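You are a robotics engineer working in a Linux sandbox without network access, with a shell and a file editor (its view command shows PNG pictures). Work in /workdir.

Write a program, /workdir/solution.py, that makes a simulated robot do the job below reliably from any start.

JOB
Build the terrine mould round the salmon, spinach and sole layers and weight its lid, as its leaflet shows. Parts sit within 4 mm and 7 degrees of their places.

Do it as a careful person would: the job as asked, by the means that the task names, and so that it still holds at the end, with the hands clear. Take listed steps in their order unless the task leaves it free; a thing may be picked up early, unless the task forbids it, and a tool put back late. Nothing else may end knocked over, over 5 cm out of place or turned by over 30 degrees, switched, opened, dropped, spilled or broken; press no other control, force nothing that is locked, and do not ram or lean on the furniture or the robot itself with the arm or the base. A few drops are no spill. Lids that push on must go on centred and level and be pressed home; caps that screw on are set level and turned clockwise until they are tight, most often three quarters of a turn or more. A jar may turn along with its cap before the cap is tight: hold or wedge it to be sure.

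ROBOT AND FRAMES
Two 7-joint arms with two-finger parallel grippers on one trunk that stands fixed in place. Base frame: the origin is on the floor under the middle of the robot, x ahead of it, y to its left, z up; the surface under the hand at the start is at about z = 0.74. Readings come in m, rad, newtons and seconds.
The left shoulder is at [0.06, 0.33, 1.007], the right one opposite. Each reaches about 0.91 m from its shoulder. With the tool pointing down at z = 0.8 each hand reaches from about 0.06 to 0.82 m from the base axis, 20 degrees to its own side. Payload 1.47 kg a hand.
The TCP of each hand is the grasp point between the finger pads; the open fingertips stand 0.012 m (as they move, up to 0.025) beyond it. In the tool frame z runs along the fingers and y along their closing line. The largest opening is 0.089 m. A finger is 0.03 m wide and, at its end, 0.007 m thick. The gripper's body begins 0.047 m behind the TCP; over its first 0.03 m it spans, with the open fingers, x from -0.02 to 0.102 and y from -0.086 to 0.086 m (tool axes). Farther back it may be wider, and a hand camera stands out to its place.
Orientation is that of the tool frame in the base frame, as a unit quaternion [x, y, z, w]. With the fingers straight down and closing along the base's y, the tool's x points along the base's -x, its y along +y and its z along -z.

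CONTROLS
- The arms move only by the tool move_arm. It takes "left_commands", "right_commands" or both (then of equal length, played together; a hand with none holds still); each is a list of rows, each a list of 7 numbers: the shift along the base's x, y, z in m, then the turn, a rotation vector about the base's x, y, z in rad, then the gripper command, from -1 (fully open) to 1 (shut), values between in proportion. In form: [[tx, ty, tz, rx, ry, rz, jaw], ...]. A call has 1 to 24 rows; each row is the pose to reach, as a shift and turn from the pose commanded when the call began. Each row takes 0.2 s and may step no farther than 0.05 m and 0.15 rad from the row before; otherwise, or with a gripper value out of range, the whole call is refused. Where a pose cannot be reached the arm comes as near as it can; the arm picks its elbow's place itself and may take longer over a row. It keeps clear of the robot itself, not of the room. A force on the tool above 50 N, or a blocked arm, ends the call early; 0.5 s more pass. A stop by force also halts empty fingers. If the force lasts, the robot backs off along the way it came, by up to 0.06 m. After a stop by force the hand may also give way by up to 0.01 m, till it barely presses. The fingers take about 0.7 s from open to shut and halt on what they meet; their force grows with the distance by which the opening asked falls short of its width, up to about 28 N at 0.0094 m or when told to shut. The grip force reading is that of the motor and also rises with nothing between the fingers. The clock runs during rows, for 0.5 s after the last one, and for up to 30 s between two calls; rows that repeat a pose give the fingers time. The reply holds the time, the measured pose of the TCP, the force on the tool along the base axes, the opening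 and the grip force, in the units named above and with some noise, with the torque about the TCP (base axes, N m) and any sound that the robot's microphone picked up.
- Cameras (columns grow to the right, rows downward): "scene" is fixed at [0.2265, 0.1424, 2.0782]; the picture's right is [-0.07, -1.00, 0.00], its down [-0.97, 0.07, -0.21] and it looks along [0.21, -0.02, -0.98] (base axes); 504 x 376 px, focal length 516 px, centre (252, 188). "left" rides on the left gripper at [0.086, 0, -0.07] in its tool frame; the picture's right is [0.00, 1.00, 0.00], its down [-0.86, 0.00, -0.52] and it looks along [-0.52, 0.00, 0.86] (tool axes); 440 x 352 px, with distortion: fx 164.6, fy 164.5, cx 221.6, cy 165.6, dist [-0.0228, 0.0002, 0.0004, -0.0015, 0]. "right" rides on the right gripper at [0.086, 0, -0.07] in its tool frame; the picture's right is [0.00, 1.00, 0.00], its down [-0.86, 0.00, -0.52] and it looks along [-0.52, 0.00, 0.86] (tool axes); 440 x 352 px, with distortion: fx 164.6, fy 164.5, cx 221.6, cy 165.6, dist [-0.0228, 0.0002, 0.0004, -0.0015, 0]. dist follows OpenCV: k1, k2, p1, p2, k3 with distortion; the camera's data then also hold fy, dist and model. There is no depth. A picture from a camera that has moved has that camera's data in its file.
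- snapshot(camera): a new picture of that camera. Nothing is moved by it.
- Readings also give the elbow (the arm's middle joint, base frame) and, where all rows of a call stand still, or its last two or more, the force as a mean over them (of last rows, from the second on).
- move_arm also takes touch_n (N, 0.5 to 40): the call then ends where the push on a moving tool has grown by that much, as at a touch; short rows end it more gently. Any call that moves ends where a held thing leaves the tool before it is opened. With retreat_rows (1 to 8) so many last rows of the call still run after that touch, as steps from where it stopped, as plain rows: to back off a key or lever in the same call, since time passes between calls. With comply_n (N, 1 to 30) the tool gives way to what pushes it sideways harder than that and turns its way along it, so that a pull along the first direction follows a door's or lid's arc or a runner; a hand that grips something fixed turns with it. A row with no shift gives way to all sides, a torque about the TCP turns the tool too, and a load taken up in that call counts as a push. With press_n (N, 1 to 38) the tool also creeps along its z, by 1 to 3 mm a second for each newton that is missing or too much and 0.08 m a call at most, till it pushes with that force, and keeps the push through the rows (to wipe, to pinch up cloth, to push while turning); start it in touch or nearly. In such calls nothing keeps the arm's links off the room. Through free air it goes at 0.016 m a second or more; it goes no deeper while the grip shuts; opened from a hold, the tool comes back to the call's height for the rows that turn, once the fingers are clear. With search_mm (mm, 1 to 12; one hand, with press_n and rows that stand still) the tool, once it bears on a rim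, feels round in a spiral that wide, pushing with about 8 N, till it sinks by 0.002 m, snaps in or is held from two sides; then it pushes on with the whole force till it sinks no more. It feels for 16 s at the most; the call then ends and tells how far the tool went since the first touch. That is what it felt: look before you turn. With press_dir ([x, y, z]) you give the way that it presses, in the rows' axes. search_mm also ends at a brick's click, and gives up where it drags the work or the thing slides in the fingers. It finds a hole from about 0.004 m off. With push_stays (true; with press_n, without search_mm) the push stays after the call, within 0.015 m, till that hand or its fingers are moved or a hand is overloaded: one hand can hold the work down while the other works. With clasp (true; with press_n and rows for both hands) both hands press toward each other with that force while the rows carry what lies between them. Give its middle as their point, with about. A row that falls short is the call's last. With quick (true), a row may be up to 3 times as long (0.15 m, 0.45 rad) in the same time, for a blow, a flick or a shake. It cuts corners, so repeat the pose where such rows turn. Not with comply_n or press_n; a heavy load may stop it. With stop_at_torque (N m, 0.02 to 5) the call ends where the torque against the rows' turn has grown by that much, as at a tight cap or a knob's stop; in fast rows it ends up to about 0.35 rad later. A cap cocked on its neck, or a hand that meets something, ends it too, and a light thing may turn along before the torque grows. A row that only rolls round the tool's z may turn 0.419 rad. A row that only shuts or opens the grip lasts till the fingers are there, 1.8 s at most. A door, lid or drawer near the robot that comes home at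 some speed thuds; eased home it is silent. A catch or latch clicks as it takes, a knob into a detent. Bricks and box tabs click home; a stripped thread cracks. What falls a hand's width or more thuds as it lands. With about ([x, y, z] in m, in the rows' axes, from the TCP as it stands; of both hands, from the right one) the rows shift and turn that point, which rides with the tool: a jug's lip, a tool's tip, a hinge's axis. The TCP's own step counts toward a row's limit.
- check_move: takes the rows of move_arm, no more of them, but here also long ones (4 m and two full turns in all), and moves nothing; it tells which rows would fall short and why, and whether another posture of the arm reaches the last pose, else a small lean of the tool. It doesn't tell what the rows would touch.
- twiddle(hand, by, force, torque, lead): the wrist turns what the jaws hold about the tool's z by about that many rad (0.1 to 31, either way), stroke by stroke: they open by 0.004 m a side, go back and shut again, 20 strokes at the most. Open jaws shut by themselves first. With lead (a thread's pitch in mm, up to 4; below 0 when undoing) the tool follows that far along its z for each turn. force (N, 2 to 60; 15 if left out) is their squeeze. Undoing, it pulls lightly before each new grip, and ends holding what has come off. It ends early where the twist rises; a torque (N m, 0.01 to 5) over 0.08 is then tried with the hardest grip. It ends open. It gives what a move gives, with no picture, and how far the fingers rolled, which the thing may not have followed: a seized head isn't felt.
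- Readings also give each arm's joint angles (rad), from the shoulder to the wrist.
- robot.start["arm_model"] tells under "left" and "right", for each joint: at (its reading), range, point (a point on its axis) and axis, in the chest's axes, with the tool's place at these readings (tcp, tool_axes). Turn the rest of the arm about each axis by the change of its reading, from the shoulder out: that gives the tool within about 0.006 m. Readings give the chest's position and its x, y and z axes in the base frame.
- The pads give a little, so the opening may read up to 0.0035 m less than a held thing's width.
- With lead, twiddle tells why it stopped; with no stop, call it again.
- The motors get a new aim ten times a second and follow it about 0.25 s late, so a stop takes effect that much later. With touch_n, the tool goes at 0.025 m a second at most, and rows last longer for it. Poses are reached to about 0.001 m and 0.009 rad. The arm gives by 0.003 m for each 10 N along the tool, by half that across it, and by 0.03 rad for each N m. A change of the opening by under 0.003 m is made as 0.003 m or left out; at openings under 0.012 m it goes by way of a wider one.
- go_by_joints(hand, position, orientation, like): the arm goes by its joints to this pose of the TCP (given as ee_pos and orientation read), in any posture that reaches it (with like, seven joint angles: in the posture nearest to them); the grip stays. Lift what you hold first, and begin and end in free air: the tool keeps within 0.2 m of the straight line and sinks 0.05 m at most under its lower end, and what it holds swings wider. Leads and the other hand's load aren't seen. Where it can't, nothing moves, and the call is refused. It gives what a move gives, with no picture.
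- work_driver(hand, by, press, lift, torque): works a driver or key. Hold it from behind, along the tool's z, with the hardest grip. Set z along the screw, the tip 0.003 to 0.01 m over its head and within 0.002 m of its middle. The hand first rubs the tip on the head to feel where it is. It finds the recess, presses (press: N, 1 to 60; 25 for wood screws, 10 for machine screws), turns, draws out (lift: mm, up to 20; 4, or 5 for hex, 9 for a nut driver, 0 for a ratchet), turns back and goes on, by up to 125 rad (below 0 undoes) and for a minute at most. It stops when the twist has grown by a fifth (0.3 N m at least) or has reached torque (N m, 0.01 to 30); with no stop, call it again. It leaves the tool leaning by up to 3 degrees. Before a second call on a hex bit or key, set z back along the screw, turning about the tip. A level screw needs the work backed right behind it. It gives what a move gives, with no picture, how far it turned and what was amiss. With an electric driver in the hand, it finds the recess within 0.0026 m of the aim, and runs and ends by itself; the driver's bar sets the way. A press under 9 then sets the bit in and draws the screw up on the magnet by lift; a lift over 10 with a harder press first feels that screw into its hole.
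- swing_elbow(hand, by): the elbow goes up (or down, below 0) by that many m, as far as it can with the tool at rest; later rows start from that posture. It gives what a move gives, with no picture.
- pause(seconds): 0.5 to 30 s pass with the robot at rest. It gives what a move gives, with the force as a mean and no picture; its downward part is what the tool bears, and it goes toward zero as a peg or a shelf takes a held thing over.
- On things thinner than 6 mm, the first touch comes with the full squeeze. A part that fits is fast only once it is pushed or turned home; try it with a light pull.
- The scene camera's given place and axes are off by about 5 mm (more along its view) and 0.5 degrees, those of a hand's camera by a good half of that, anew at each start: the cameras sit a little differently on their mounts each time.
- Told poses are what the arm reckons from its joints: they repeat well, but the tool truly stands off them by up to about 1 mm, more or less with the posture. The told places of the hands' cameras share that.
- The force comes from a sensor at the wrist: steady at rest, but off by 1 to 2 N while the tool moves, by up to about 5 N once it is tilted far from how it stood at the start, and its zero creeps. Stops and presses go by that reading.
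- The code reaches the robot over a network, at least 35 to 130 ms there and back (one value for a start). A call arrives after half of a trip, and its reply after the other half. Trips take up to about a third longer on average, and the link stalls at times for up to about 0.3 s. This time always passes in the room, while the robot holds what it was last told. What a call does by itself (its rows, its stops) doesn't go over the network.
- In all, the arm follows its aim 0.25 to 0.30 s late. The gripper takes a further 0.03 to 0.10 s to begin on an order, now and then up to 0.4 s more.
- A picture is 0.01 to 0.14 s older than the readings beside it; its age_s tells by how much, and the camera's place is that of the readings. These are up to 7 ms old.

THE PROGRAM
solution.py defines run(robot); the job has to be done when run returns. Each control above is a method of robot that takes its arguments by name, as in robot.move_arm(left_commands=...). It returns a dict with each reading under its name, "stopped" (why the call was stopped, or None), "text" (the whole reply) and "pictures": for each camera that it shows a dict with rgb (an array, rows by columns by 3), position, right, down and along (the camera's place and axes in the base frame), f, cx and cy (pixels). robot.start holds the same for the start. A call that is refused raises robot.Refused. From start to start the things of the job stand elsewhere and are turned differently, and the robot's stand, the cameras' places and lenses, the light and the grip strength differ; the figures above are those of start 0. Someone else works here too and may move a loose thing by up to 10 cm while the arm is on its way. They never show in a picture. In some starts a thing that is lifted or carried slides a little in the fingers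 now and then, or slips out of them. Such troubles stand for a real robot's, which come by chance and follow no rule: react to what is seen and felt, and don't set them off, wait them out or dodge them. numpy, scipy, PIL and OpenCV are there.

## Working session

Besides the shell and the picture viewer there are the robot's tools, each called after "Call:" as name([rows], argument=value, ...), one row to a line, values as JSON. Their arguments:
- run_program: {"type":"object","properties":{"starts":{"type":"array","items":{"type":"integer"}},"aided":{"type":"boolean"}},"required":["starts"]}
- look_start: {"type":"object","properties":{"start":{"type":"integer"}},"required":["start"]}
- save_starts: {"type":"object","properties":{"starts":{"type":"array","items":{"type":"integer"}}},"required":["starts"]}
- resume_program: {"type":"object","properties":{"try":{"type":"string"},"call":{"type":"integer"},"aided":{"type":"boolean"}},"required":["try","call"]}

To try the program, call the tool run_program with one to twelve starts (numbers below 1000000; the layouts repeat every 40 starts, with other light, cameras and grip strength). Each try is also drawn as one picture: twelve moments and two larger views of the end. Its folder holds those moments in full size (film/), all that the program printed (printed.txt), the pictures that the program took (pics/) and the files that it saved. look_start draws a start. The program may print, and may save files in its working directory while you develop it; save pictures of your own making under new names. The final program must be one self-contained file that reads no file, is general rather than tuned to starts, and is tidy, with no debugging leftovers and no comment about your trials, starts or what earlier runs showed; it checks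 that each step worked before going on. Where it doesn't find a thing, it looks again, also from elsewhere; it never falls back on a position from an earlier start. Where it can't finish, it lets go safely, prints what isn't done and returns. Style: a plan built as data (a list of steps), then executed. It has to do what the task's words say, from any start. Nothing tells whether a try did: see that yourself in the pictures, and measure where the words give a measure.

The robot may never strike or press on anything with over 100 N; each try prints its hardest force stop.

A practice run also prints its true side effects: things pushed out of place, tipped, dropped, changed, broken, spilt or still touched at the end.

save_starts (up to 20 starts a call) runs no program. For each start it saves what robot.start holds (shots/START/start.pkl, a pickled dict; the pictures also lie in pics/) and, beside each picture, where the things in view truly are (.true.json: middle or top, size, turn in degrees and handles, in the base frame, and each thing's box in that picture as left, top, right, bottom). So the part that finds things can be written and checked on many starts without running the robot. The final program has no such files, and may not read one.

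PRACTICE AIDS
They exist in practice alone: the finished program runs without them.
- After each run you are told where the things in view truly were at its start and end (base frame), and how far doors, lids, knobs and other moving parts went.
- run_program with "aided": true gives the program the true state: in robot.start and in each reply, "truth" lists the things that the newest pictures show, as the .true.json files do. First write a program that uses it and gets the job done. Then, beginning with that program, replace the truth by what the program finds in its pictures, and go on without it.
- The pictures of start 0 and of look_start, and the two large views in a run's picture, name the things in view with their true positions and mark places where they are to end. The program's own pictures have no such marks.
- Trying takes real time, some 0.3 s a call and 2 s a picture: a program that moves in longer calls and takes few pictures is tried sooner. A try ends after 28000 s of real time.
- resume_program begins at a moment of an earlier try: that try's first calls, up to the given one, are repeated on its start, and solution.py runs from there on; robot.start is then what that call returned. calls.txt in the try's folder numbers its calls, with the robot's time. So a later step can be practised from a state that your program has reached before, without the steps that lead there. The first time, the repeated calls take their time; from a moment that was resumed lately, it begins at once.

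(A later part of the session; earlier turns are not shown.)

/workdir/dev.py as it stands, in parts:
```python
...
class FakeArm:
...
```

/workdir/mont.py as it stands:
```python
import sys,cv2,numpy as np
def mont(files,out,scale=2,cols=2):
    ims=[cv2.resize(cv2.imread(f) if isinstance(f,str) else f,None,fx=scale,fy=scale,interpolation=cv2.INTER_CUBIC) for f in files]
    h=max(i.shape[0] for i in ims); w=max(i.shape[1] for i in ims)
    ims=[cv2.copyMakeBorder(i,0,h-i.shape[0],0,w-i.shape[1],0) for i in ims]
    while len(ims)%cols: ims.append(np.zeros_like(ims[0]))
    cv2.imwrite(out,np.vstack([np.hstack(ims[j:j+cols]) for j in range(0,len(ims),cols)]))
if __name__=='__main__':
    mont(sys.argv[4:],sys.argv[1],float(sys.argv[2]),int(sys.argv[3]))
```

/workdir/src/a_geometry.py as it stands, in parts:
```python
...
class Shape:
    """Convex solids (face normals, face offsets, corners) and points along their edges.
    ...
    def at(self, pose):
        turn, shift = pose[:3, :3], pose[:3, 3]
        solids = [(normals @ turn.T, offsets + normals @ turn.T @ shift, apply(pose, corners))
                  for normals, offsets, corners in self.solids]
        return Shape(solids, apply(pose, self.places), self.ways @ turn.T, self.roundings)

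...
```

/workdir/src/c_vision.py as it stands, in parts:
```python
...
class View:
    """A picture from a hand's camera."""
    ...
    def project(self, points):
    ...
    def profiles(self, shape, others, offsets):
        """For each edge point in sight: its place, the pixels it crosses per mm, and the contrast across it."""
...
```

```bash
cd /workdir && cat src/e_grips.py src/f_job.py src/z_dev.py
```

```text
# ---------------------------------------------------------------- choosing a grip

@dataclass(eq=False)
class Thing:
    kind: Kind
    pose: np.ndarray
    place: np.ndarray = None   # where it belongs on the base, once it is there

    @property
    def shape(self):
        return self.kind.shape.at(self.pose)


@dataclass(eq=False)
class Grip:
    cost: float
    arm: Arm
    hold: Hold
    tool: np.ndarray    # the tool's pose on the part
    flip: np.ndarray    # the part's turn on its place


def hand(opening):
    """The whole gripper with its camera and the wrist, in the tool frame."""
    return fingers(opening) + HAND_BODY


def tool_on(hold, flipped, tilt):
    """The tool's pose on the part, leaning about the closing line, with the pads' bearing centred on the faces."""
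    turn = level(yaw=math.pi * flipped) @ frame(turn=(0, tilt, 0)) @ DOWN
    pad = np.array(list(itertools.product(np.linspace(-15, 15, 31), [0], fingertip(hold.width) - np.arange(30))))
    pad = apply(turn, pad)
    height = -hold.depth - pad[:, 2].min()
    return hold.face @ level(-pad[pad[:, 2] + height < 0, 0].mean(), 0, height) @ turn


def reach_cost(arm, pose, lift):
    slack = min(arm.slack(pose), arm.slack(raised(pose, lift)))
    if slack < 3 or not 0.35 < arm.roll(pose) < 2 * math.pi - 0.35 or pose[2, 2] > -0.55:
        return math.inf
    return max(25 - slack, 0) / 8 + 4 * math.acos(-max(pose[2, 2], -1)) ** 1.5


def crowding_cost(gripper, pose, things):
    """Grows as the gripper nears the counter, the things on it, or the leaflet that leans behind them."""
    gripper = gripper.at(pose)
    corners = np.vstack([solid[2] for solid in gripper.solids])
    near = union(thing.shape for thing in things if np.linalg.norm(thing.pose[:2, 3] - pose[:2, 3]) < 300)
    gaps = [min(part.distance(near.places).min(initial=1e3), near.distance(np.vstack([solid[2] for solid in part.solids])).min())
            for part in (Shape(gripper.solids[:-2]), Shape(gripper.solids[-2:]))]
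    if gaps[0] < 0.8 or gaps[1] < 3 or corners[:, 2].min() < TABLE + 1:
        return math.inf
    back = max([pose[0, 3]] + [thing.pose[0, 3] for thing in things if abs(thing.pose[1, 3] - pose[1, 3]) < 150])
    beyond = (corners[:, 0] - 0.7 * (corners[:, 2] - TABLE)).max() - back
    return max(5 - gaps[0], 0) / 3 + max(15 - gaps[1], 0) / 4 + max(beyond - 20, 0) / 5


def choose_grip(arms, thing, seat, lift, others):
    """The best way to take the thing as it lies and to bring it down on the seat from that height; or None."""
    options = []
    for hold, flipped, tilt in itertools.product(thing.kind.holds, (0, 1), np.radians(np.arange(-55, 56, 5))):
        if (thing.pose @ hold.face)[2, 2] < 0.9:
            continue
        tool = tool_on(hold, flipped, tilt)
        for arm in arms:
            cost = hold.cost + reach_cost(arm, thing.pose @ tool, 50)
            for k in range(thing.kind.turns if cost < math.inf else 0):
                flip = level(yaw=2 * math.pi * k / thing.kind.turns)
                options.append(Grip(cost + reach_cost(arm, seat @ flip @ tool, lift), arm, hold, tool, flip))
    best, known, grippers = None, {}, {}
    for grip in sorted(options, key=lambda option: option.cost):
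        if grip.cost >= (best.cost if best else math.inf):
            break
        for pose, opening in ((thing.pose, grip.hold.width + grip.hold.room), (seat @ grip.flip, grip.hold.width + 12)):
            key = (pose @ grip.tool).round(2).tobytes()
            if key not in known:
                gripper = grippers.get(opening) or grippers.setdefault(opening, hand(min(opening, 88.8)))
                itself = gripper.at(grip.tool).distance(thing.kind.shape.places).min()
                known[key] = crowding_cost(gripper, pose @ grip.tool, others) if itself > 3 else math.inf
            grip.cost += known[key]
        if grip.cost < (best.cost if best else math.inf):
            best = grip
    return best


# ---------------------------------------------------------------- the job

COUNTER = (240, 880, -460, 500)
SURVEY = ((380, 220, 0.5, 0.0), (550, 200, 0.5, 0.0), (660, 150, math.pi, 0.4))   # x, y to the arm's side, roll, lean
NUDGES = ((0, 0), (0, 0), (0.7, 0), (-0.7, 0), (0, 0.7), (0, -0.7), (1.5, 0), (-1.5, 0), (0, 1.4), (0, -1.4))


def heading(pose):
    return math.atan2(pose[1, 0], pose[0, 0])


def square(centre, half):
    return centre[0] - half, centre[0] + half, centre[1] - half, centre[1] + half


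def resting_spread(kind, shift):
    """How far a thing may be from where it was seen. A clamp may stand with one leg on something."""
    height, tilt = (2.5, 0.06) if kind is CLAMP else (0.4, 0.003)
    return shift, shift, height, tilt, tilt, 1e-4 if kind is WEIGHT else shift / np.ptp(kind.shape.places[:, 0]) * 2


def misfit(thing, seat):
    """How far the thing is from the seat: along the seat's x, y and z, and its turn."""
    error = inverse(seat) @ thing.pose
    yaw = 0.0 if thing.kind is WEIGHT else wrapped(heading(error), math.pi)
    return np.array([*error[:3, 3], math.hypot(yaw, math.acos(min(error[2, 2], 1)))])


class Job:
    def __init__(self, robot):
        self.arms = [Arm(robot, name) for name in ("left", "right")]
        self.things = []
        self.base = None

    def every(self, kind):
        return [thing for thing in self.things if thing.kind is kind]

    def besides(self, *things):
        return [other for other in self.things if other not in things]

    def screen(self, *things):
        """What may hide these things."""
        return union(other.shape for other in self.besides(*things) if other.kind not in (RACK, TRAY))

    def use(self, arm):
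        for other in self.arms:
            if other is not arm:
                other.park()

    # ------------------------------------------------------------ finding things

    def survey(self):
        views = []
        for arm in self.arms:
            self.use(arm)
            for x, y, roll, lean in SURVEY:
                arm.travel(arm.over(x, y * arm.side, 985, roll, lean))
                views.append(arm.look())
        return views

    def look_around(self, arm, spot, height):
        self.use(arm)
        views = []
        for roll in (0.6, 2.4, 4.2):
            pose = arm.over(*spot[:2], height, roll)
            pose = level(*unit(arm.wrist(pose)[:2]) * min(arm.slack(pose) - 35, 0)) @ pose
            (arm.move if views else arm.travel)(pose)
            views.append(arm.look())
        return views

    def locate(self, thing, views, area, rests):
        """Sets the thing's pose to the best match in the area. Returns how good that is."""
        kind, screen, matches = thing.kind, self.screen(thing), [(0.0, thing.pose)]
        for rest in rests:
            for score, pose in itertools.islice(search(kind, rest, views, area, screen), 3):
                if kind.holds and score > matches[0][0]:
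                    pose, share = fit(kind.shape, pose, views, screen, resting_spread(kind, 3))
                    LOG('  candidate', kind.name, pose[:3, 3], round(score, 2), round(share, 2))  # DEV
                    score *= share
                matches.append((score, pose))
                matches.sort(key=lambda match: -match[0])
        score, thing.pose = matches[0]
        LOG('locate', kind.name, thing.pose[:3, 3], round(np.degrees(heading(thing.pose))), round(score, 2))  # DEV
        return score

    def rests(self, kind):
        rests = [level(z=kind.foot)]
        if kind is CLAMP:
            rests.append(level(z=TABLE + 6) @ frame(turn=(SQUARE, 0, 0)) @ level(z=-17))
        return rests

    def calibrate(self, arm):
        """Corrects where the camera and the fingers sit on the hand, from pictures of the base."""
        views = self.look_around(arm, self.base.pose[:3, 3], 885)
        arm.mount = arm.told_mount
        self.base.pose, share = fit(BASE.shape, self.base.pose, views, Shape(), (5, 5, 0.3, 0.002, 0.002, 0.04),
                                    mount_spread=(2.5, 2.5, 4, 0.005, 0.005, 0.004))
        view = arm.look(masked=False)
        pose, seen = fit(Shape() + fingers(arm.opening, links=False), view.told, [view], Shape(), (0.5, 1.5, 0.5, 1e-4, 1e-4, 1e-4), view.told)
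        arm.offset = level(y=(inverse(view.told) @ pose)[1, 3])
        LOG('calibrate', arm.name, self.base.pose[:3, 3], round(share, 2), (inverse(arm.told_mount) @ arm.mount)[:3, 3], turn_of(inverse(arm.told_mount) @ arm.mount) * 1e3, 'fingers', (inverse(view.told) @ pose)[:3, 3], round(seen, 2))  # DEV
        return share > 0.45

    def take_stock(self):
        self.base = Thing(BASE, level(z=TABLE), level())
        self.things = [self.base]
        for _ in range(3):
            views = self.survey()
            self.locate(self.base, views, COUNTER, self.rests(BASE))
            if all(self.calibrate(arm) for arm in self.arms[::-1]):
                break
        else:
            raise Trouble("the base was not found")
        for kind in (TRAY, SALMON, SPINACH, SOLE, RACK, CLAMP, CLAMP, WEIGHT, WEIGHT, LID):
            thing = Thing(kind, level(z=TABLE))
            area = square(self.every(TRAY)[0].pose[:2, 3], 110) if kind in (SALMON, SPINACH, SOLE) else COUNTER
            self.locate(thing, views, area, self.rests(kind))
            self.things.append(thing)
            if kind is RACK:
                self.things += [Thing(wall, thing.pose @ slot) for wall, slot in RACK_SLOTS]

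    def find_again(self, thing, doubts):
        """Looks round the place where the thing was last seen and, if that fails, over the whole counter."""
        spot = thing.pose[:3, 3]
        if doubts < 2:
            arm = min(self.arms, key=lambda arm: np.linalg.norm(spot - arm.shoulder))
            arm.set_opening(88.8)
            if self.locate(thing, self.look_around(arm, spot, HIGH), square(spot, 140), self.rests(thing.kind)) > 0.1:
                return
        if self.locate(thing, self.survey(), COUNTER, self.rests(thing.kind)) < 0.06:
            raise Trouble(f"the {thing.kind.name} was not found")

    def sight(self, thing, view, shift):
        """Corrects a loose thing's pose from a near picture. Returns whether it is there."""
        pose, share = fit(thing.kind.shape, thing.pose, [view], self.screen(thing), resting_spread(thing.kind, shift))
        LOG('sight', thing.kind.name, pose[:3, 3], pose[:3, 3] - thing.pose[:3, 3], turn_of(pose @ inverse(thing.pose)) * 1e3, round(share, 2))  # DEV
        if share > 0.4:
            thing.pose = pose
        return share > 0.4

    def sight_mould(self, view, shift, ignored=()):
        """Corrects the pose of the base with all that is built on it. Returns whether it is there."""
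        built = [thing for thing in self.things if thing.place is not None]
        before = self.base.pose
        shape = union(thing.shape for thing in built).at(inverse(before))
        pose, share = fit(shape, level(*before[:2, 3], TABLE, heading(before)), [view], self.screen(*built, *ignored),
                          (shift, shift, 0.6, 0.002, 0.002, shift / 150))
        LOG('mould', pose[:3, 3], (inverse(before) @ pose)[:3, 3], turn_of(inverse(before) @ pose) * 1e3, round(share, 2))  # DEV
        for thing in built if share > 0.35 else ():
            thing.pose = pose @ inverse(before) @ thing.pose
        return share > 0.35

    def sight_load(self, thing, grip, view):
        """Corrects where the thing sits in the fingers: it may have slid down."""
        thing.pose = view.tool @ inverse(grip.tool)
        pivot = level(*apply(view.tool, np.array([0, 0, 17.0])), math.atan2(-view.tool[0, 1], view.tool[1, 1]))
        screen = self.screen(thing)
        wide, wide_share = fit(thing.kind.shape, thing.pose, [view], screen, (2, 0.5, 5, 0.003, 0.03, 0.003), pivot)  # DEV
        pose = thing.pose
        for spread in ((0.2, 0.3, 5, 0.002, 0.002, 0.002), (0.4, 0.3, 0.7, 0.003, 0.005, 0.003)):
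            pose, share = fit(thing.kind.shape, pose, [view], screen, spread, pivot)
        LOG('load', thing.kind.name, *[x for p, s in ((pose, share), (wide, wide_share)) for x in ((inverse(pivot) @ p @ inverse(thing.pose) @ pivot)[:3, 3], turn_of(inverse(pivot) @ p @ inverse(thing.pose) @ pivot) * 1e3, round(s, 2))])  # DEV
        thing.pose = pose
        return inverse(pose) @ view.tool

    # ------------------------------------------------------------ handling things

    def choose(self, step):
        """The next part of the step, its place and its grip, such that the other part can follow."""
        loose = [thing for thing in self.every(step.kind) if thing.place is None]
        free = [place for place in step.places if not any(thing.place is place for thing in self.things)]
        lift = max(step.entries, default=0) + 14
        plans = [[(thing, place, choose_grip(self.arms, thing, self.base.pose @ place, lift, self.besides(thing)))
                  for thing, place in zip(loose, places)] for places in itertools.permutations(free)]
        plan = min(plans, key=lambda moves: sum(grip.cost if grip else 1e3 for _, _, grip in moves))
        thing, place, grip = min(plan, key=lambda move: move[2].cost if move[2] else 1e3)
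        if grip is None:
            raise Trouble(f"no grip takes the {step.kind.name} to its place")
        LOG('\nCHOOSE', thing.kind.name, thing.pose[:3, 3], place[:3, 3], grip.arm.name, 'cost %.1f' % grip.cost, 'tilt %.0f' % np.degrees(np.arcsin((thing.pose @ grip.tool)[2, 0])), 'depth', grip.hold.depth)  # DEV
        return thing, place, grip

    def pick(self, thing, grip):
        """Takes hold of the thing. Returns False if it is not where it was."""
        arm, hold, planned = grip.arm, grip.hold, thing.pose
        self.use(arm)
        arm.set_opening(hold.width + hold.room)
        arm.travel(raised(planned @ grip.tool, 75))
        if not self.sight(thing, arm.look(), 4):
            return False
        arm.move(raised(thing.pose @ grip.tool, hold.depth + 6), 15)
        if not self.sight(thing, arm.look(), 1.5):
            return False
        for height in (hold.depth + 2, 3, 0):
            if arm.move(raised(thing.pose @ grip.tool, height), 2.5, touch=3):
                raise Trouble(f"the fingers met something beside the {thing.kind.name}")
        slip = inverse(arm.pose @ inverse(grip.tool) @ hold.face) @ thing.pose @ hold.face
        grip.tool = hold.face @ inverse(frame(slip[:3, 3] * (1, 0, 1), turn_of(slip) * (0, 1, 0))) @ inverse(hold.face) @ grip.tool
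        arm.set_opening(hold.squeeze)
        self.check_hold(thing, grip)
        self.sight_load(thing, grip, arm.look())  # DEV
        return True

    def check_hold(self, thing, grip):
        if abs(grip.arm.opening - grip.hold.width + 0.8) > 2.2 or grip.arm.squeeze < 2:
            raise Trouble(f"the {thing.kind.name} is not in the fingers")

    def carry(self, thing, grip, goal):
        """Takes the thing over what is on its way, to above the goal."""
        arm = grip.arm
        way = np.linspace(arm.pose[:2, 3], goal[:2, 3], 20)
        places = union(other.shape for other in self.besides(thing)).places
        passed = np.linalg.norm(places[:, None, :2] - way, axis=2).min(1) < 125
        load = (hand(arm.opening) + thing.kind.shape.at(inverse(grip.tool))).places
        hang = max((pose[2, 3] - apply(pose, load)[:, 2]).max() for pose in (arm.pose, goal))
        height = max(places[passed, 2].max(initial=TABLE) + hang + 22, goal[2, 3], arm.pose[2, 3] + 25)
        arm.move(raised(arm.pose, 20), 7)
        self.check_hold(thing, grip)
        arm.rise(height)
        arm.move(raised(goal, height - goal[2, 3]), 30)
        self.check_hold(thing, grip)

    def aim(self, thing, grip, step, place, shift):
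        """From one picture of both, the seat on the mould and the tool's pose on the held thing."""
        view = grip.arm.look()
        tool = self.sight_load(thing, grip, view)
        if not self.sight_mould(view, shift):
            raise Trouble("the mould is not where it was")
        mouth = np.array([0, 0, max(step.entries, default=0.0)])
        strays = [np.zeros(3)]
        for guide in self.every(step.guides):
            guide.pose, share = fit(guide.kind.shape, guide.pose, [view], self.screen(guide), (0.5, 0.5, 0.2, 0.002, 0.002, 0.003))
            flip = level(yaw=round(heading(inverse(self.base.pose @ guide.place) @ guide.pose) / math.pi) * math.pi)
            strays.append(apply(guide.pose @ flip @ inverse(guide.place) @ place, mouth) - apply(self.base.pose @ place, mouth))
            LOG('guide', misfit(guide, self.base.pose @ guide.place) * (1, 1, 1, 1e3), round(share, 2))  # DEV
        stray = np.mean(strays[1:] or strays, axis=0)
        return level(*stray[:2]) @ self.base.pose @ place, tool

    def insert(self, thing, grip, step, place):
        """Brings the held thing down through each narrow opening till it stands on its seat."""
        arm, entries = grip.arm, step.entries or (0,)
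        seat, tool = self.base.pose @ place, grip.tool

        def lower(height, stride, shift=(0, 0)):
            touched = arm.move(seat @ level(*shift, height) @ grip.flip @ tool, stride, touch=2.5)
            self.check_hold(thing, grip)
            return touched

        def height():
            return (inverse(seat) @ arm.pose @ inverse(tool))[2, 3]

        self.carry(thing, grip, raised(seat @ grip.flip @ tool, entries[0] + 22))
        arm.move(raised(seat @ grip.flip @ tool, entries[0] + 22), 15)
        seat, tool = self.aim(thing, grip, step, place, 3)
        for entry in entries:
            berth = np.array([0, math.copysign(step.berth, place[1, 3]) * (entry != entries[-1])])
            for nudge in NUDGES:
                lower(entry + 6, 4, berth + nudge)
                seat, tool = self.aim(thing, grip, step, place, 1)
                lower(entry + 3, 1.5, berth + nudge)
                touched = lower(entry + 1, 0.7, berth + nudge) or lower(entry - 4, 0.7, berth + nudge)
                LOG('entry', entry, nudge, touched, 'height %.1f' % height())  # DEV
                if not touched or not entry:
                    break
            else:
                raise Trouble(f"the {thing.kind.name} does not go in")
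            after = entries[entries.index(entry) + 1] + 6 if entry != entries[-1] else 3
            if entry and height() > after + 1:
                touched = lower(after, 3, berth)
        if not touched:
            touched = lower(-4, 0.7)
        LOG('seat', touched, 'height %.1f' % height())  # DEV
        thing.pose = arm.pose @ inverse(tool)

    def let_go(self, grip):
        grip.arm.set_opening(grip.hold.width + 12)
        grip.arm.move(raised(grip.arm.pose, 25), 8)
        grip.arm.move(raised(grip.arm.pose, 35), 20)

    def inspect(self, thing, grip, step, place):
        """Whether the thing sits in its place now that the fingers are off it."""
        view = grip.arm.look()
        thing.pose = level(*thing.pose[:2, 3], TABLE + place[2, 3], heading(thing.pose))
        self.sight_mould(view, 1)
        there = self.sight(thing, view, 1.5)
        error = misfit(thing, self.base.pose @ place)
        LOG('INSPECT', thing.kind.name, there, error * (1, 1, 1, 1e3))  # DEV
        return there and all(abs(error) < step.tolerance)

    def do(self, step):
        doubts = 0
        for _ in range(6):
            thing, place, grip = self.choose(step)
            if not self.pick(thing, grip):
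                self.find_again(thing, doubts)
                doubts += 1
                continue
            self.insert(thing, grip, step, place)
            self.let_go(grip)
            if self.inspect(thing, grip, step, place) or True:
                thing.place = place
            if all(other.place is not None for other in self.every(step.kind)):
                return
        raise Trouble(f"the {step.kind.name} is not in its place")


def run(robot):
    job = Job(robot)
    try:
        job.take_stock()
        for step in PLAN:
            job.do(step)
    except Trouble as trouble:
        print("Not done:", trouble)
        LOG('TROUBLE', trouble)  # DEV
        return
    for arm in job.arms:
        arm.park()
    print("The mould is built.")


# ---- development only
import pickle as _pickle, traceback as _tb, time as _time
np.set_printoptions(precision=1, suppress=True, linewidth=250)
_log = None
def LOG(*a):
    global _log
    if _log is None: _log = open('log.txt', 'w')
    print(*a, file=_log, flush=True)
_views, _fits = [], []
_fit = fit
def fit(shape, pose, views, others, spread, pivot=None, mount_spread=None):
    before = [(v.arm.mount.copy(), v.arm.offset.copy()) for v in views]
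    r = _fit(shape, pose, views, others, spread, pivot, mount_spread)
    import sys
    _fits.append(dict(who=sys._getframe(1).f_code.co_name, shape=(shape.solids, shape.places.astype('f4'), shape.ways.astype('f4'), shape.roundings.astype('f4')), pose=pose, views=[v.id for v in views], arms=before, others=others.solids, spread=spread, pivot=pivot, mount_spread=mount_spread, result=r))
    return r
_look = Arm.look
def _look2(self, masked=True):
    v = _look(self, masked); v.id = len(_views)
    _views.append(dict(picture=v.lens, name=self.name, opening=self.opening, told_mount=self.told_mount, masked=masked, mount=self.mount, offset=self.offset))
    LOG('  look', v.id, 'fit#', len(_fits))
    return v
Arm.look = _look2
_run = run
def run(robot):
    t0 = _time.process_time()
    try:
        _run(robot)
    except Exception:
        LOG(_tb.format_exc()); print(_tb.format_exc()[-600:])
    LOG('cpu', round(_time.process_time() - t0))
    _pickle.dump((_views, _fits), open('rec.pkl', 'wb'))
```

```bash
cd /workdir && cat dev.py && cat t4.py && ls runs runs/008_start0 && cat runs/008_start0/log.txt | cut -c1-260 | tail -60; nproc
```

```text
import glob,pickle,json,numpy as np,cv2,time,sys
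from mont import mont
for f in sorted(glob.glob('/workdir/src/[a-y]_*.py')): exec(compile(open(f).read(),f,'exec'))
LOG=lambda *a:None
np.set_printoptions(precision=2,suppress=True,linewidth=200)
class FakeArm:
    def __init__(s,name,mount=None):
        s.name=name; s.opening=9; s.offset=np.eye(4)
        s.told_mount=np.eye(4); s.told_mount[:3,:3]=np.array([[0,1,0],[-.8557,0,-.5175],[-.5175,0,.8557]]).T; s.told_mount[:3,3]=[86,.9,-70]
        if mount is not None: s.told_mount=mount
        s.mount=s.told_mount.copy()
def tool_of(st,h):
    T=np.eye(4);T[:3,:3]=Rotation.from_quat(st[h+'_orientation']).as_matrix();T[:3,3]=np.array(st[h+'_ee_pos'])*1e3;return T
KN={'fillet tray':TRAY,'mould base':BASE,'draining rack':RACK,'salmon layer':SALMON,'spinach layer':SPINACH,'sole layer':SOLE,'long wall':LONG_WALL,'end wall':END_WALL,'wall clamp':CLAMP,'press lid':LID,'press weight':WEIGHT}
def true_pose(t):
    k=KN[t['name']]; return level(t['centre'][0]*1e3,t['centre'][1]*1e3,t['foot_top_z'][0]*1e3,np.radians(t['yaw']+(90 if k is CLAMP else 0)))
def load7(i):
    S,st,cams=pickle.load(open(f'/workdir/runs/007_start{i}/shots.pkl','rb'))
    arms={h:FakeArm(h,inverse(tool_of(st,h))@camera_pose(cams[h])) for h in('left','right')}
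    V=[];T=[]
    for tag,h,p,w,tr in S:
        arms[h].opening=w*1e3; v=View(p,arms[h]); v.tag=tag; V.append(v)
        for t in tr:
            if not any(o['name']==t['name'] and np.linalg.norm(np.subtract(o['centre'],t['centre']))<.005 for o in T): T.append(t)
    return arms,V,T
L7=[0,2,4,5,12,18,20,21,29,30,33,38]
def overlay(v,shapes,others=None,k=3,mask=True):
    im=v.image[:300,:,::-1].copy()
    if mask: im[v.clear[:300]==0]=im[v.clear[:300]==0]*.8+(0,40,0)
    im=cv2.resize(np.clip(im,0,255).astype(np.uint8),None,fx=k,fy=k,interpolation=cv2.INTER_CUBIC)
    for i,s in enumerate(shapes):
        oth=union(shapes[:i]+shapes[i+1:])
        P,_,_=v.profiles(s,oth,np.zeros(1))
        for u in v.project(P): cv2.circle(im,tuple(int(a) for a in ((u+.5)*k-.5).round()),1,[(0,0,255),(255,0,255),(255,255,0),(0,255,255)][i%4],-1)
    return im
from dev import *
S=pickle.load(open('runs/006_start6/shots.pkl','rb'))
st=pickle.load(open('shots/6/start.pkl','rb'))
arms={h:FakeArm(h,inverse(tool_of(st,h))@camera_pose(st['pictures'][h])) for h in('left','right')}
par=pickle.load(open('par2.pkl','rb'))
for h,a in arms.items(): a.mount=a.told_mount@frame([par[f'{h}{k}'] for k in range(3)],[par[f'{h}{k}']*1e-3 for k in range(3,6)])
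ims=[]
for js,k,z in (((2,3,4),SALMON,26),((9,10,11,12,13,14),LONG_WALL,88),((19,20,21),END_WALL,88)):
  for j in js:
    a=arms[S[j][1]]; a.opening=S[j][3]*1e3; v=View(S[j][2],a)
    held=frame((0,0,z),(0,math.pi,0))
    p0=v.tool@held
    line=f'{j} '
    for dz,sp in ((0,(2,1,6,.004,.03,.004)),(0,(1,1,1,.004,.01,.004)),(-3,(1,1,1,.004,.01,.004)),(-6,(1,1,1,.004,.01,.004))):
        p,s=fit(k.shape,p0@level(z=dz),[v],Shape(),sp,pivot=p0@level(z=z-18))
        d=inverse(p0)@p
        line+=f"{d[:3,3].round(1)} {turn_of(d)[1]*1e3:.0f} {s:.2f} | "
    print(line)
    if j in(10,11,12,13,14,19,20,21): ims.append(overlay(v,[k.shape.at(p)],k=6,mask=False)[250:,1170:1480])
mont(ims,'v/a.png',.6,8)
runs:
002_start1
004_start0
005_start6
006_start6
007_start0
007_start12
007_start18
007_start2
007_start20
007_start21
007_start29
007_start30
007_start33
007_start38
007_start4
007_start5
008_start0
008_start6
008_start9
009_start6

runs/008_start0:
calls.txt
film
film.png
log.txt
pics
printed.txt
rec.pkl
solution.py
  move l 2 [581.6  85.1 885. ] err [-0.7  1.5  0.4] [ 0.3 -4.   6.8] F [0.2 0.1 0.7] w 88.8/0.0 q [ 0.2  0.4  0.3  1.7 -0.1  1.  -2.4] t 46.1  [("left joints allow a turn about the tool's z of", [0.698, -6.109])]
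  look 10 fit# 2
  move l 15 [581.6  85.1 885. ] err [ 0.2  0.1 -0.5] [2.8 0.5 1.9] F [0.3 0.2 0.2] w 88.8/0.1 q [ 0.5  0.4 -0.   1.7  0.   1.  -0.7] t 49.8  [("left joints allow a turn about the tool's z of", [2.443, -4.363])]
  look 11 fit# 2
  move l 16 [581.6  85.1 885. ] err [-0.2  0.5  0.5] [1.3 2.5 0.2] F [0.  0.3 0. ] w 88.8/0.1 q [ 0.7  0.4 -0.3  1.7  0.1  1.   1. ] t 53.7  [("left joints allow a turn about the tool's z of", [4.712, -2.618])]
  look 12 fit# 2
  look 13 fit# 3
calibrate left [580.9  85.6 740. ] 0.77 [ 1.7 -0.5 -1.1] [-2.8 -3.1 -1.7] fingers [-0.   1.2  0.4] 0.27
locate tray [ 554. -152.  740.] 99 0.44
  candidate salmon layer [ 552.7 -153.2  744.8] 0.42 0.69
locate salmon layer [ 552.7 -153.2  744.8] 98 0.29
  candidate spinach layer [ 630.  -142.3  744.6] 0.46 0.89
locate spinach layer [ 630.  -142.3  744.6] 98 0.41
  candidate sole layer [ 475.7 -164.4  745. ] 0.52 0.86
locate sole layer [ 475.7 -164.4  745. ] 98 0.45
locate rack [584. 354. 740.] -102 0.21
  candidate clamp [427.8 222.  741.1] 0.42 0.79
locate clamp [427.8 222.  741.1] 62 0.33
  candidate clamp [427.5 221.6 741.1] 0.42 0.78
locate clamp [427.5 221.6 741.1] 62 0.33
  candidate weight [690.7 167.8 739.9] 0.64 0.61
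  candidate weight [703.7  99.4 740. ] 0.6 0.65
locate weight [703.7  99.4 740. ] 15 0.39
  candidate weight [690.7 167.8 739.9] 0.64 0.61
locate weight [690.7 167.8 739.9] 15 0.39
  candidate lid [445.6  65.3 740.2] 0.29 0.66
locate lid [445.6  65.3 740.2] 98 0.19

CHOOSE salmon layer [ 552.7 -153.2  744.8] [ 0.  0. 18.] left cost 0.1 tilt 0 depth 14.5
  move l 2 [581.4  85.6 885.5] err [ 0.  -0.1  0.2] [-0.   0.  -4.4] F [-0.3  0.2  0.2] w 60.8/0.0 q [ 0.7  0.4 -0.3  1.7  0.1  1.   1. ] t 83.1  [("left joints allow a turn about the tool's z of", [4.712, -2.618])]
  move l 3 [581.4  85.5 945. ] err [-0.3 -0.1  0.1] [-1.3 -2.5  1.9] F [0.  0.  0.4] w 60.8/0.0 q [ 0.7  0.4 -0.3  1.6  0.1  1.2  1. ] t 84.3  [("left joints allow a turn about the tool's z of", [4.189, -2.618])]
  joints l [ 552.7 -153.2  945. ] err [-0.2 -0.   0.4] q [ 0.8  0.9  0.   0.7 -0.   1.5 -0.6] t 86.9 
  move l 3 [ 553.9 -153.   845.1] err [0.2 0.3 0.3] [ 0.4  2.8 -0.8] F [0.2 0.1 0.5] w 60.8/0.0 q [ 0.8  0.9  0.   1.  -0.   1.2 -0.6] t 88.2  [("left joints allow a turn about the tool's z of", [2.618, -4.014])]
  look 14 fit# 13
sight salmon layer [ 552.1 -151.9  744.4] [-0.6  1.3 -0.4] [-0.5 -0.1  2.6] 0.8
  move l 4 [ 553.3 -151.7  790.3] err [ 0.4 -0.4 -0.2] [ 1.5 -5.5  5.1] F [-0.1 -0.1  0.5] w 60.8/0.1 q [ 0.8  1.   0.   1.1 -0.   1.1 -0.6] t 89.8  [("left joints allow a turn about the tool's z of", [2.618, -4.014])]
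  look 15 fit# 14
sight salmon layer [ 552.1 -152.6  744.4] [ 0.  -0.7 -0. ] [1.1 0.1 2.6] 0.93
  move l 2 [ 553.3 -152.4  786.3] err [-0.4  0.5 -0.5] [1.2 1.5 2.5] F [ 0.2 -0.1  0.6] w 60.8/0.1 q [ 0.8  1.   0.   1.1 -0.   1.1 -0.6] t 90.9  [("left joints allow a turn about the tool's z of", [2.618, -4.014])]
  move l 6 [ 553.3 -152.4  772.8] err [-0.1 -0.3 -0.1] [-1.8  4.1 -3.2] F [0.5 0.  0.3] w 60.8/0.0 q [ 0.7  1.   0.   1.1 -0.   1.1 -0.6] t 92.7  [("left joints allow a turn about the tool's z of", [2.618, -4.014])]
  move l 2 [ 553.3 -152.4  769.8] err [-0.2 -0.4 -0.4] [-2.5 -5.8 -3.2] F [-0.1 -0.1  0.9] w 60.8/0.1 q [ 0.8  1.   0.   1.1 -0.   1.1 -0.6] t 93.7  [("left joints allow a turn about the tool's z of", [2.618, -4.014])]
  move l 2 [ 553.1 -152.8  769.4] err [-0.2 -0.1  0.8] [ 0.  0. -0.] F [-0.2 -0.7  1. ] w 46.8/4.0 q [ 0.8  1.   0.   1.1 -0.   1.1 -0.6] t 94.9  [("left joints allow a turn about the tool's z of", [2.618, -4.014])]
  look 16 fit# 15
load salmon layer [-0.3 -0.2 -3.3] [ 0.  -1.2  0.2] 0.89 [-0.4 -0.2 -1.9] [  0.  -30.3  -0.2] 0.84
  move l 3 [ 552.9 -152.9  790.2] err [ 0.4  0.2 -0.1] [-0.  0.  0.] F [ 0.3  0.  -1.1] w 46.4/4.2 q [ 0.8  1.   0.   1.1 -0.   1.1 -0.6] t 96.3  [("left joints allow a turn about the tool's z of", [2.618, -4.014])]
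  move l 2 [ 553.3 -152.7  825.3] err [ 0.1  0.3 -0.6] [-0.  0.  0.] F [ 0.4  0.4 -0.9] w 46.4/4.1 q [ 0.7  0.9  0.   1.  -0.   1.2 -0.6] t 97.3  [("left joints allow a turn about the tool's z of", [2.618, -4.014])]
  move l 8 [582.   85.2 825.3] err [0.1 0.4 0.3] [1.  3.8 6.4] F [ 0.2  0.4 -0.8] w 46.4/4.8 q [ 0.4  0.5  0.   1.8 -0.   0.9 -1.2] t 99.6  [("left joints allow a turn about the tool's z of", [2.443, -4.887])]
  move l 2 [582.   85.2 805. ] err [ 0.1 -0.4 -0.1] [ 2.2 -3.3 -3.5] F [ 0.2 -0.1 -0.7] w 46.4/4.2 q [ 0.4  0.5  0.   1.8 -0.   0.8 -1.2] t 100.7  [("left joints allow a turn about the tool's z of", [2.443, -4.887])]
  look 17 fit# 18
load salmon layer [-0.1  0.2 -0.9] [ 0.3 -2.1  1.2] 0.59 [-0.5  0.4 -1.5] [  0.2 -13.8   0.3] 0.76
mould [580.7  85.2 740.3] [-0.5  0.2  0.3] [ 1.  -0.7 -2.2] 0.59
  move l 4 [582.1  84.9 790.2] err [-0.3  0.6 -0. ] [-4.9 -1.   1.4] F [-0.2 -0.1 -0.8] w 46.4/4.2 q [ 0.4  0.6  0.   1.8 -0.   0.8 -1.2] t 102.5  [("left joints allow a turn about the tool's z of", [2.443, -4.887])]
  look 18 fit# 22
load salmon layer [-0.  -0.1 -0.9] [-0.2 -0.7  0.6] 0.51 [ 2.1 -0.1 -3.4] [ -0.1 -18.8  -0.7] 0.8
mould [580.5  84.6 740.2] [-0.6  0.2 -0.1] [-0.1 -1.3  2.4] 0.64
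  move l 3 [581.5  84.2 787.1] err [ 0.4 -0.2  0.2] [ 1.1  7.  -1.6] F [ 0.1  0.1 -0.7] w 46.4/4.6 q [ 0.4  0.6  0.   1.8 -0.   0.8 -1.2] t 103.9  [("left joints allow a turn about the tool's z of", [2.443, -4.887])]
  move l 4 [581.5  84.2 785.1] err [-0.4  0.1 -0.1] [ 0.9 -1.5 -3.1] F [ 0.1  0.  -0.8] w 46.4/4.1 q [ 0.4  0.6  0.   1.8 -0.   0.8 -1.2] t 105.3  [("left joints allow a turn about the tool's z of", [2.443, -4.887])]
  move l 7 [581.5  84.2 780.1] err [-0.3  0.   4.2] [ 0.9 -1.5 -0.3] F [ 0.  -0.1  0.1] w 46.4/4.1 q [ 0.4  0.6  0.   1.8 -0.   0.8 -1.2] t 106.6 stopped in row 4 (left hand): the force on the tool changed by as much as was asked; the commanded pose now lies o
TROUBLE the left arm was stopped: stopped in row 4 (left hand): the force on the tool changed by as much as was asked; the commanded pose now lies on the row's line, as far along as the tool got
cpu 33
2
```

View /workdir/start0/pics/000_scene.png

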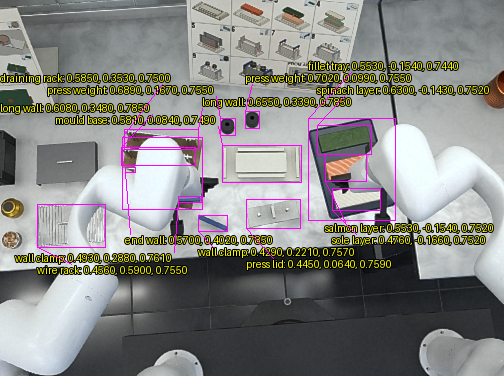

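```bash
cd /workdir && cat mont.py && cat >> dev.py <<'E'
def load_rec(d):
    vs,fs=pickle.load(open(f'/workdir/runs/{d}/rec.pkl','rb')); V=[]
    for v in vs:
        a=FakeArm(v['name'],v['told_mount']); a.opening=v['opening']; a.mount=v['mount']; a.offset=v['offset']
        V.append(View(v['picture'],a,v['masked']))
    return V,fs
def fit_parts(V,f):
    sh=Shape(f['shape'][0],*[x.astype(float) for x in f['shape'][1:]]); vs=[V[i] for i in f['views']]
    for v,(m,o) in zip(vs,f['arms']): v.arm.mount,v.arm.offset=m,o
    return sh,vs,Shape(f['others'])
def show_fit(V,f,k=3,start=False):
    sh,vs,oth=fit_parts(V,f); v=vs[0]
    im=cv2.resize(np.clip(v.image[:300,:,::-1],0,255).astype(np.uint8),None,fx=k,fy=k,interpolation=cv2.INTER_CUBIC)
    P,_,_=v.profiles(sh.at(f['pose'] if start else f['result'][0]),oth,np.zeros(1))
    for u in v.project(P): cv2.circle(im,tuple(int(a) for a in ((u+.5)*k-.5).round()),1,(0,0,255),-1)
    return im
E
cat > t6.py <<'E'
from dev import *
V,F=load_rec('008_start0')
for i,f in enumerate(F): print(i,f['who'],f['views'],round(f['result'][1],2),end='; ')
mont([show_fit(V,F[3])[250:900,150:1200],show_fit(V,F[16])[250:900,150:1200]],'v/a.png',.9,1)
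E
python3 t6.py
```

```text
import sys,cv2,numpy as np
def mont(files,out,scale=2,cols=2):
    ims=[cv2.resize(cv2.imread(f) if isinstance(f,str) else f,None,fx=scale,fy=scale,interpolation=cv2.INTER_CUBIC) for f in files]
    h=max(i.shape[0] for i in ims); w=max(i.shape[1] for i in ims)
    ims=[cv2.copyMakeBorder(i,0,h-i.shape[0],0,w-i.shape[1],0) for i in ims]
    while len(ims)%cols: ims.append(np.zeros_like(ims[0]))
    cv2.imwrite(out,np.vstack([np.hstack(ims[j:j+cols]) for j in range(0,len(ims),cols)]))
if __name__=='__main__':
    mont(sys.argv[4:],sys.argv[1],float(sys.argv[2]),int(sys.argv[3]))
0 calibrate [6, 7, 8] 0.79; 1 calibrate [9] 0.31; 2 calibrate [10, 11, 12] 0.77; 3 calibrate [13] 0.27; 4 locate [0, 1, 2, 3, 4, 5] 0.69; 5 locate [0, 1, 2, 3, 4, 5] 0.89; 6 locate [0, 1, 2, 3, 4, 5] 0.86; 7 locate [0, 1, 2, 3, 4, 5] 0.79; 8 locate [0, 1, 2, 3, 4, 5] 0.78; 9 locate [0, 1, 2, 3, 4, 5] 0.61; 10 locate [0, 1, 2, 3, 4, 5] 0.65; 11 locate [0, 1, 2, 3, 4, 5] 0.61; 12 locate [0, 1, 2, 3, 4, 5] 0.66; 13 sight [14] 0.8; 14 sight [15] 0.93; 15 sight_load [16] 0.84; 16 sight_load [16] 0.8; 17 sight_load [16] 0.89; 18 sight_load [17] 0.76; 19 sight_load [17] 0.58; 20 sight_load [17] 0.59; 21 sight_mould [17] 0.59; 22 sight_load [18] 0.8; 23 sight_load [18] 0.51; 24 sight_load [18] 0.51; 25 sight_mould [18] 0.64; 
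```

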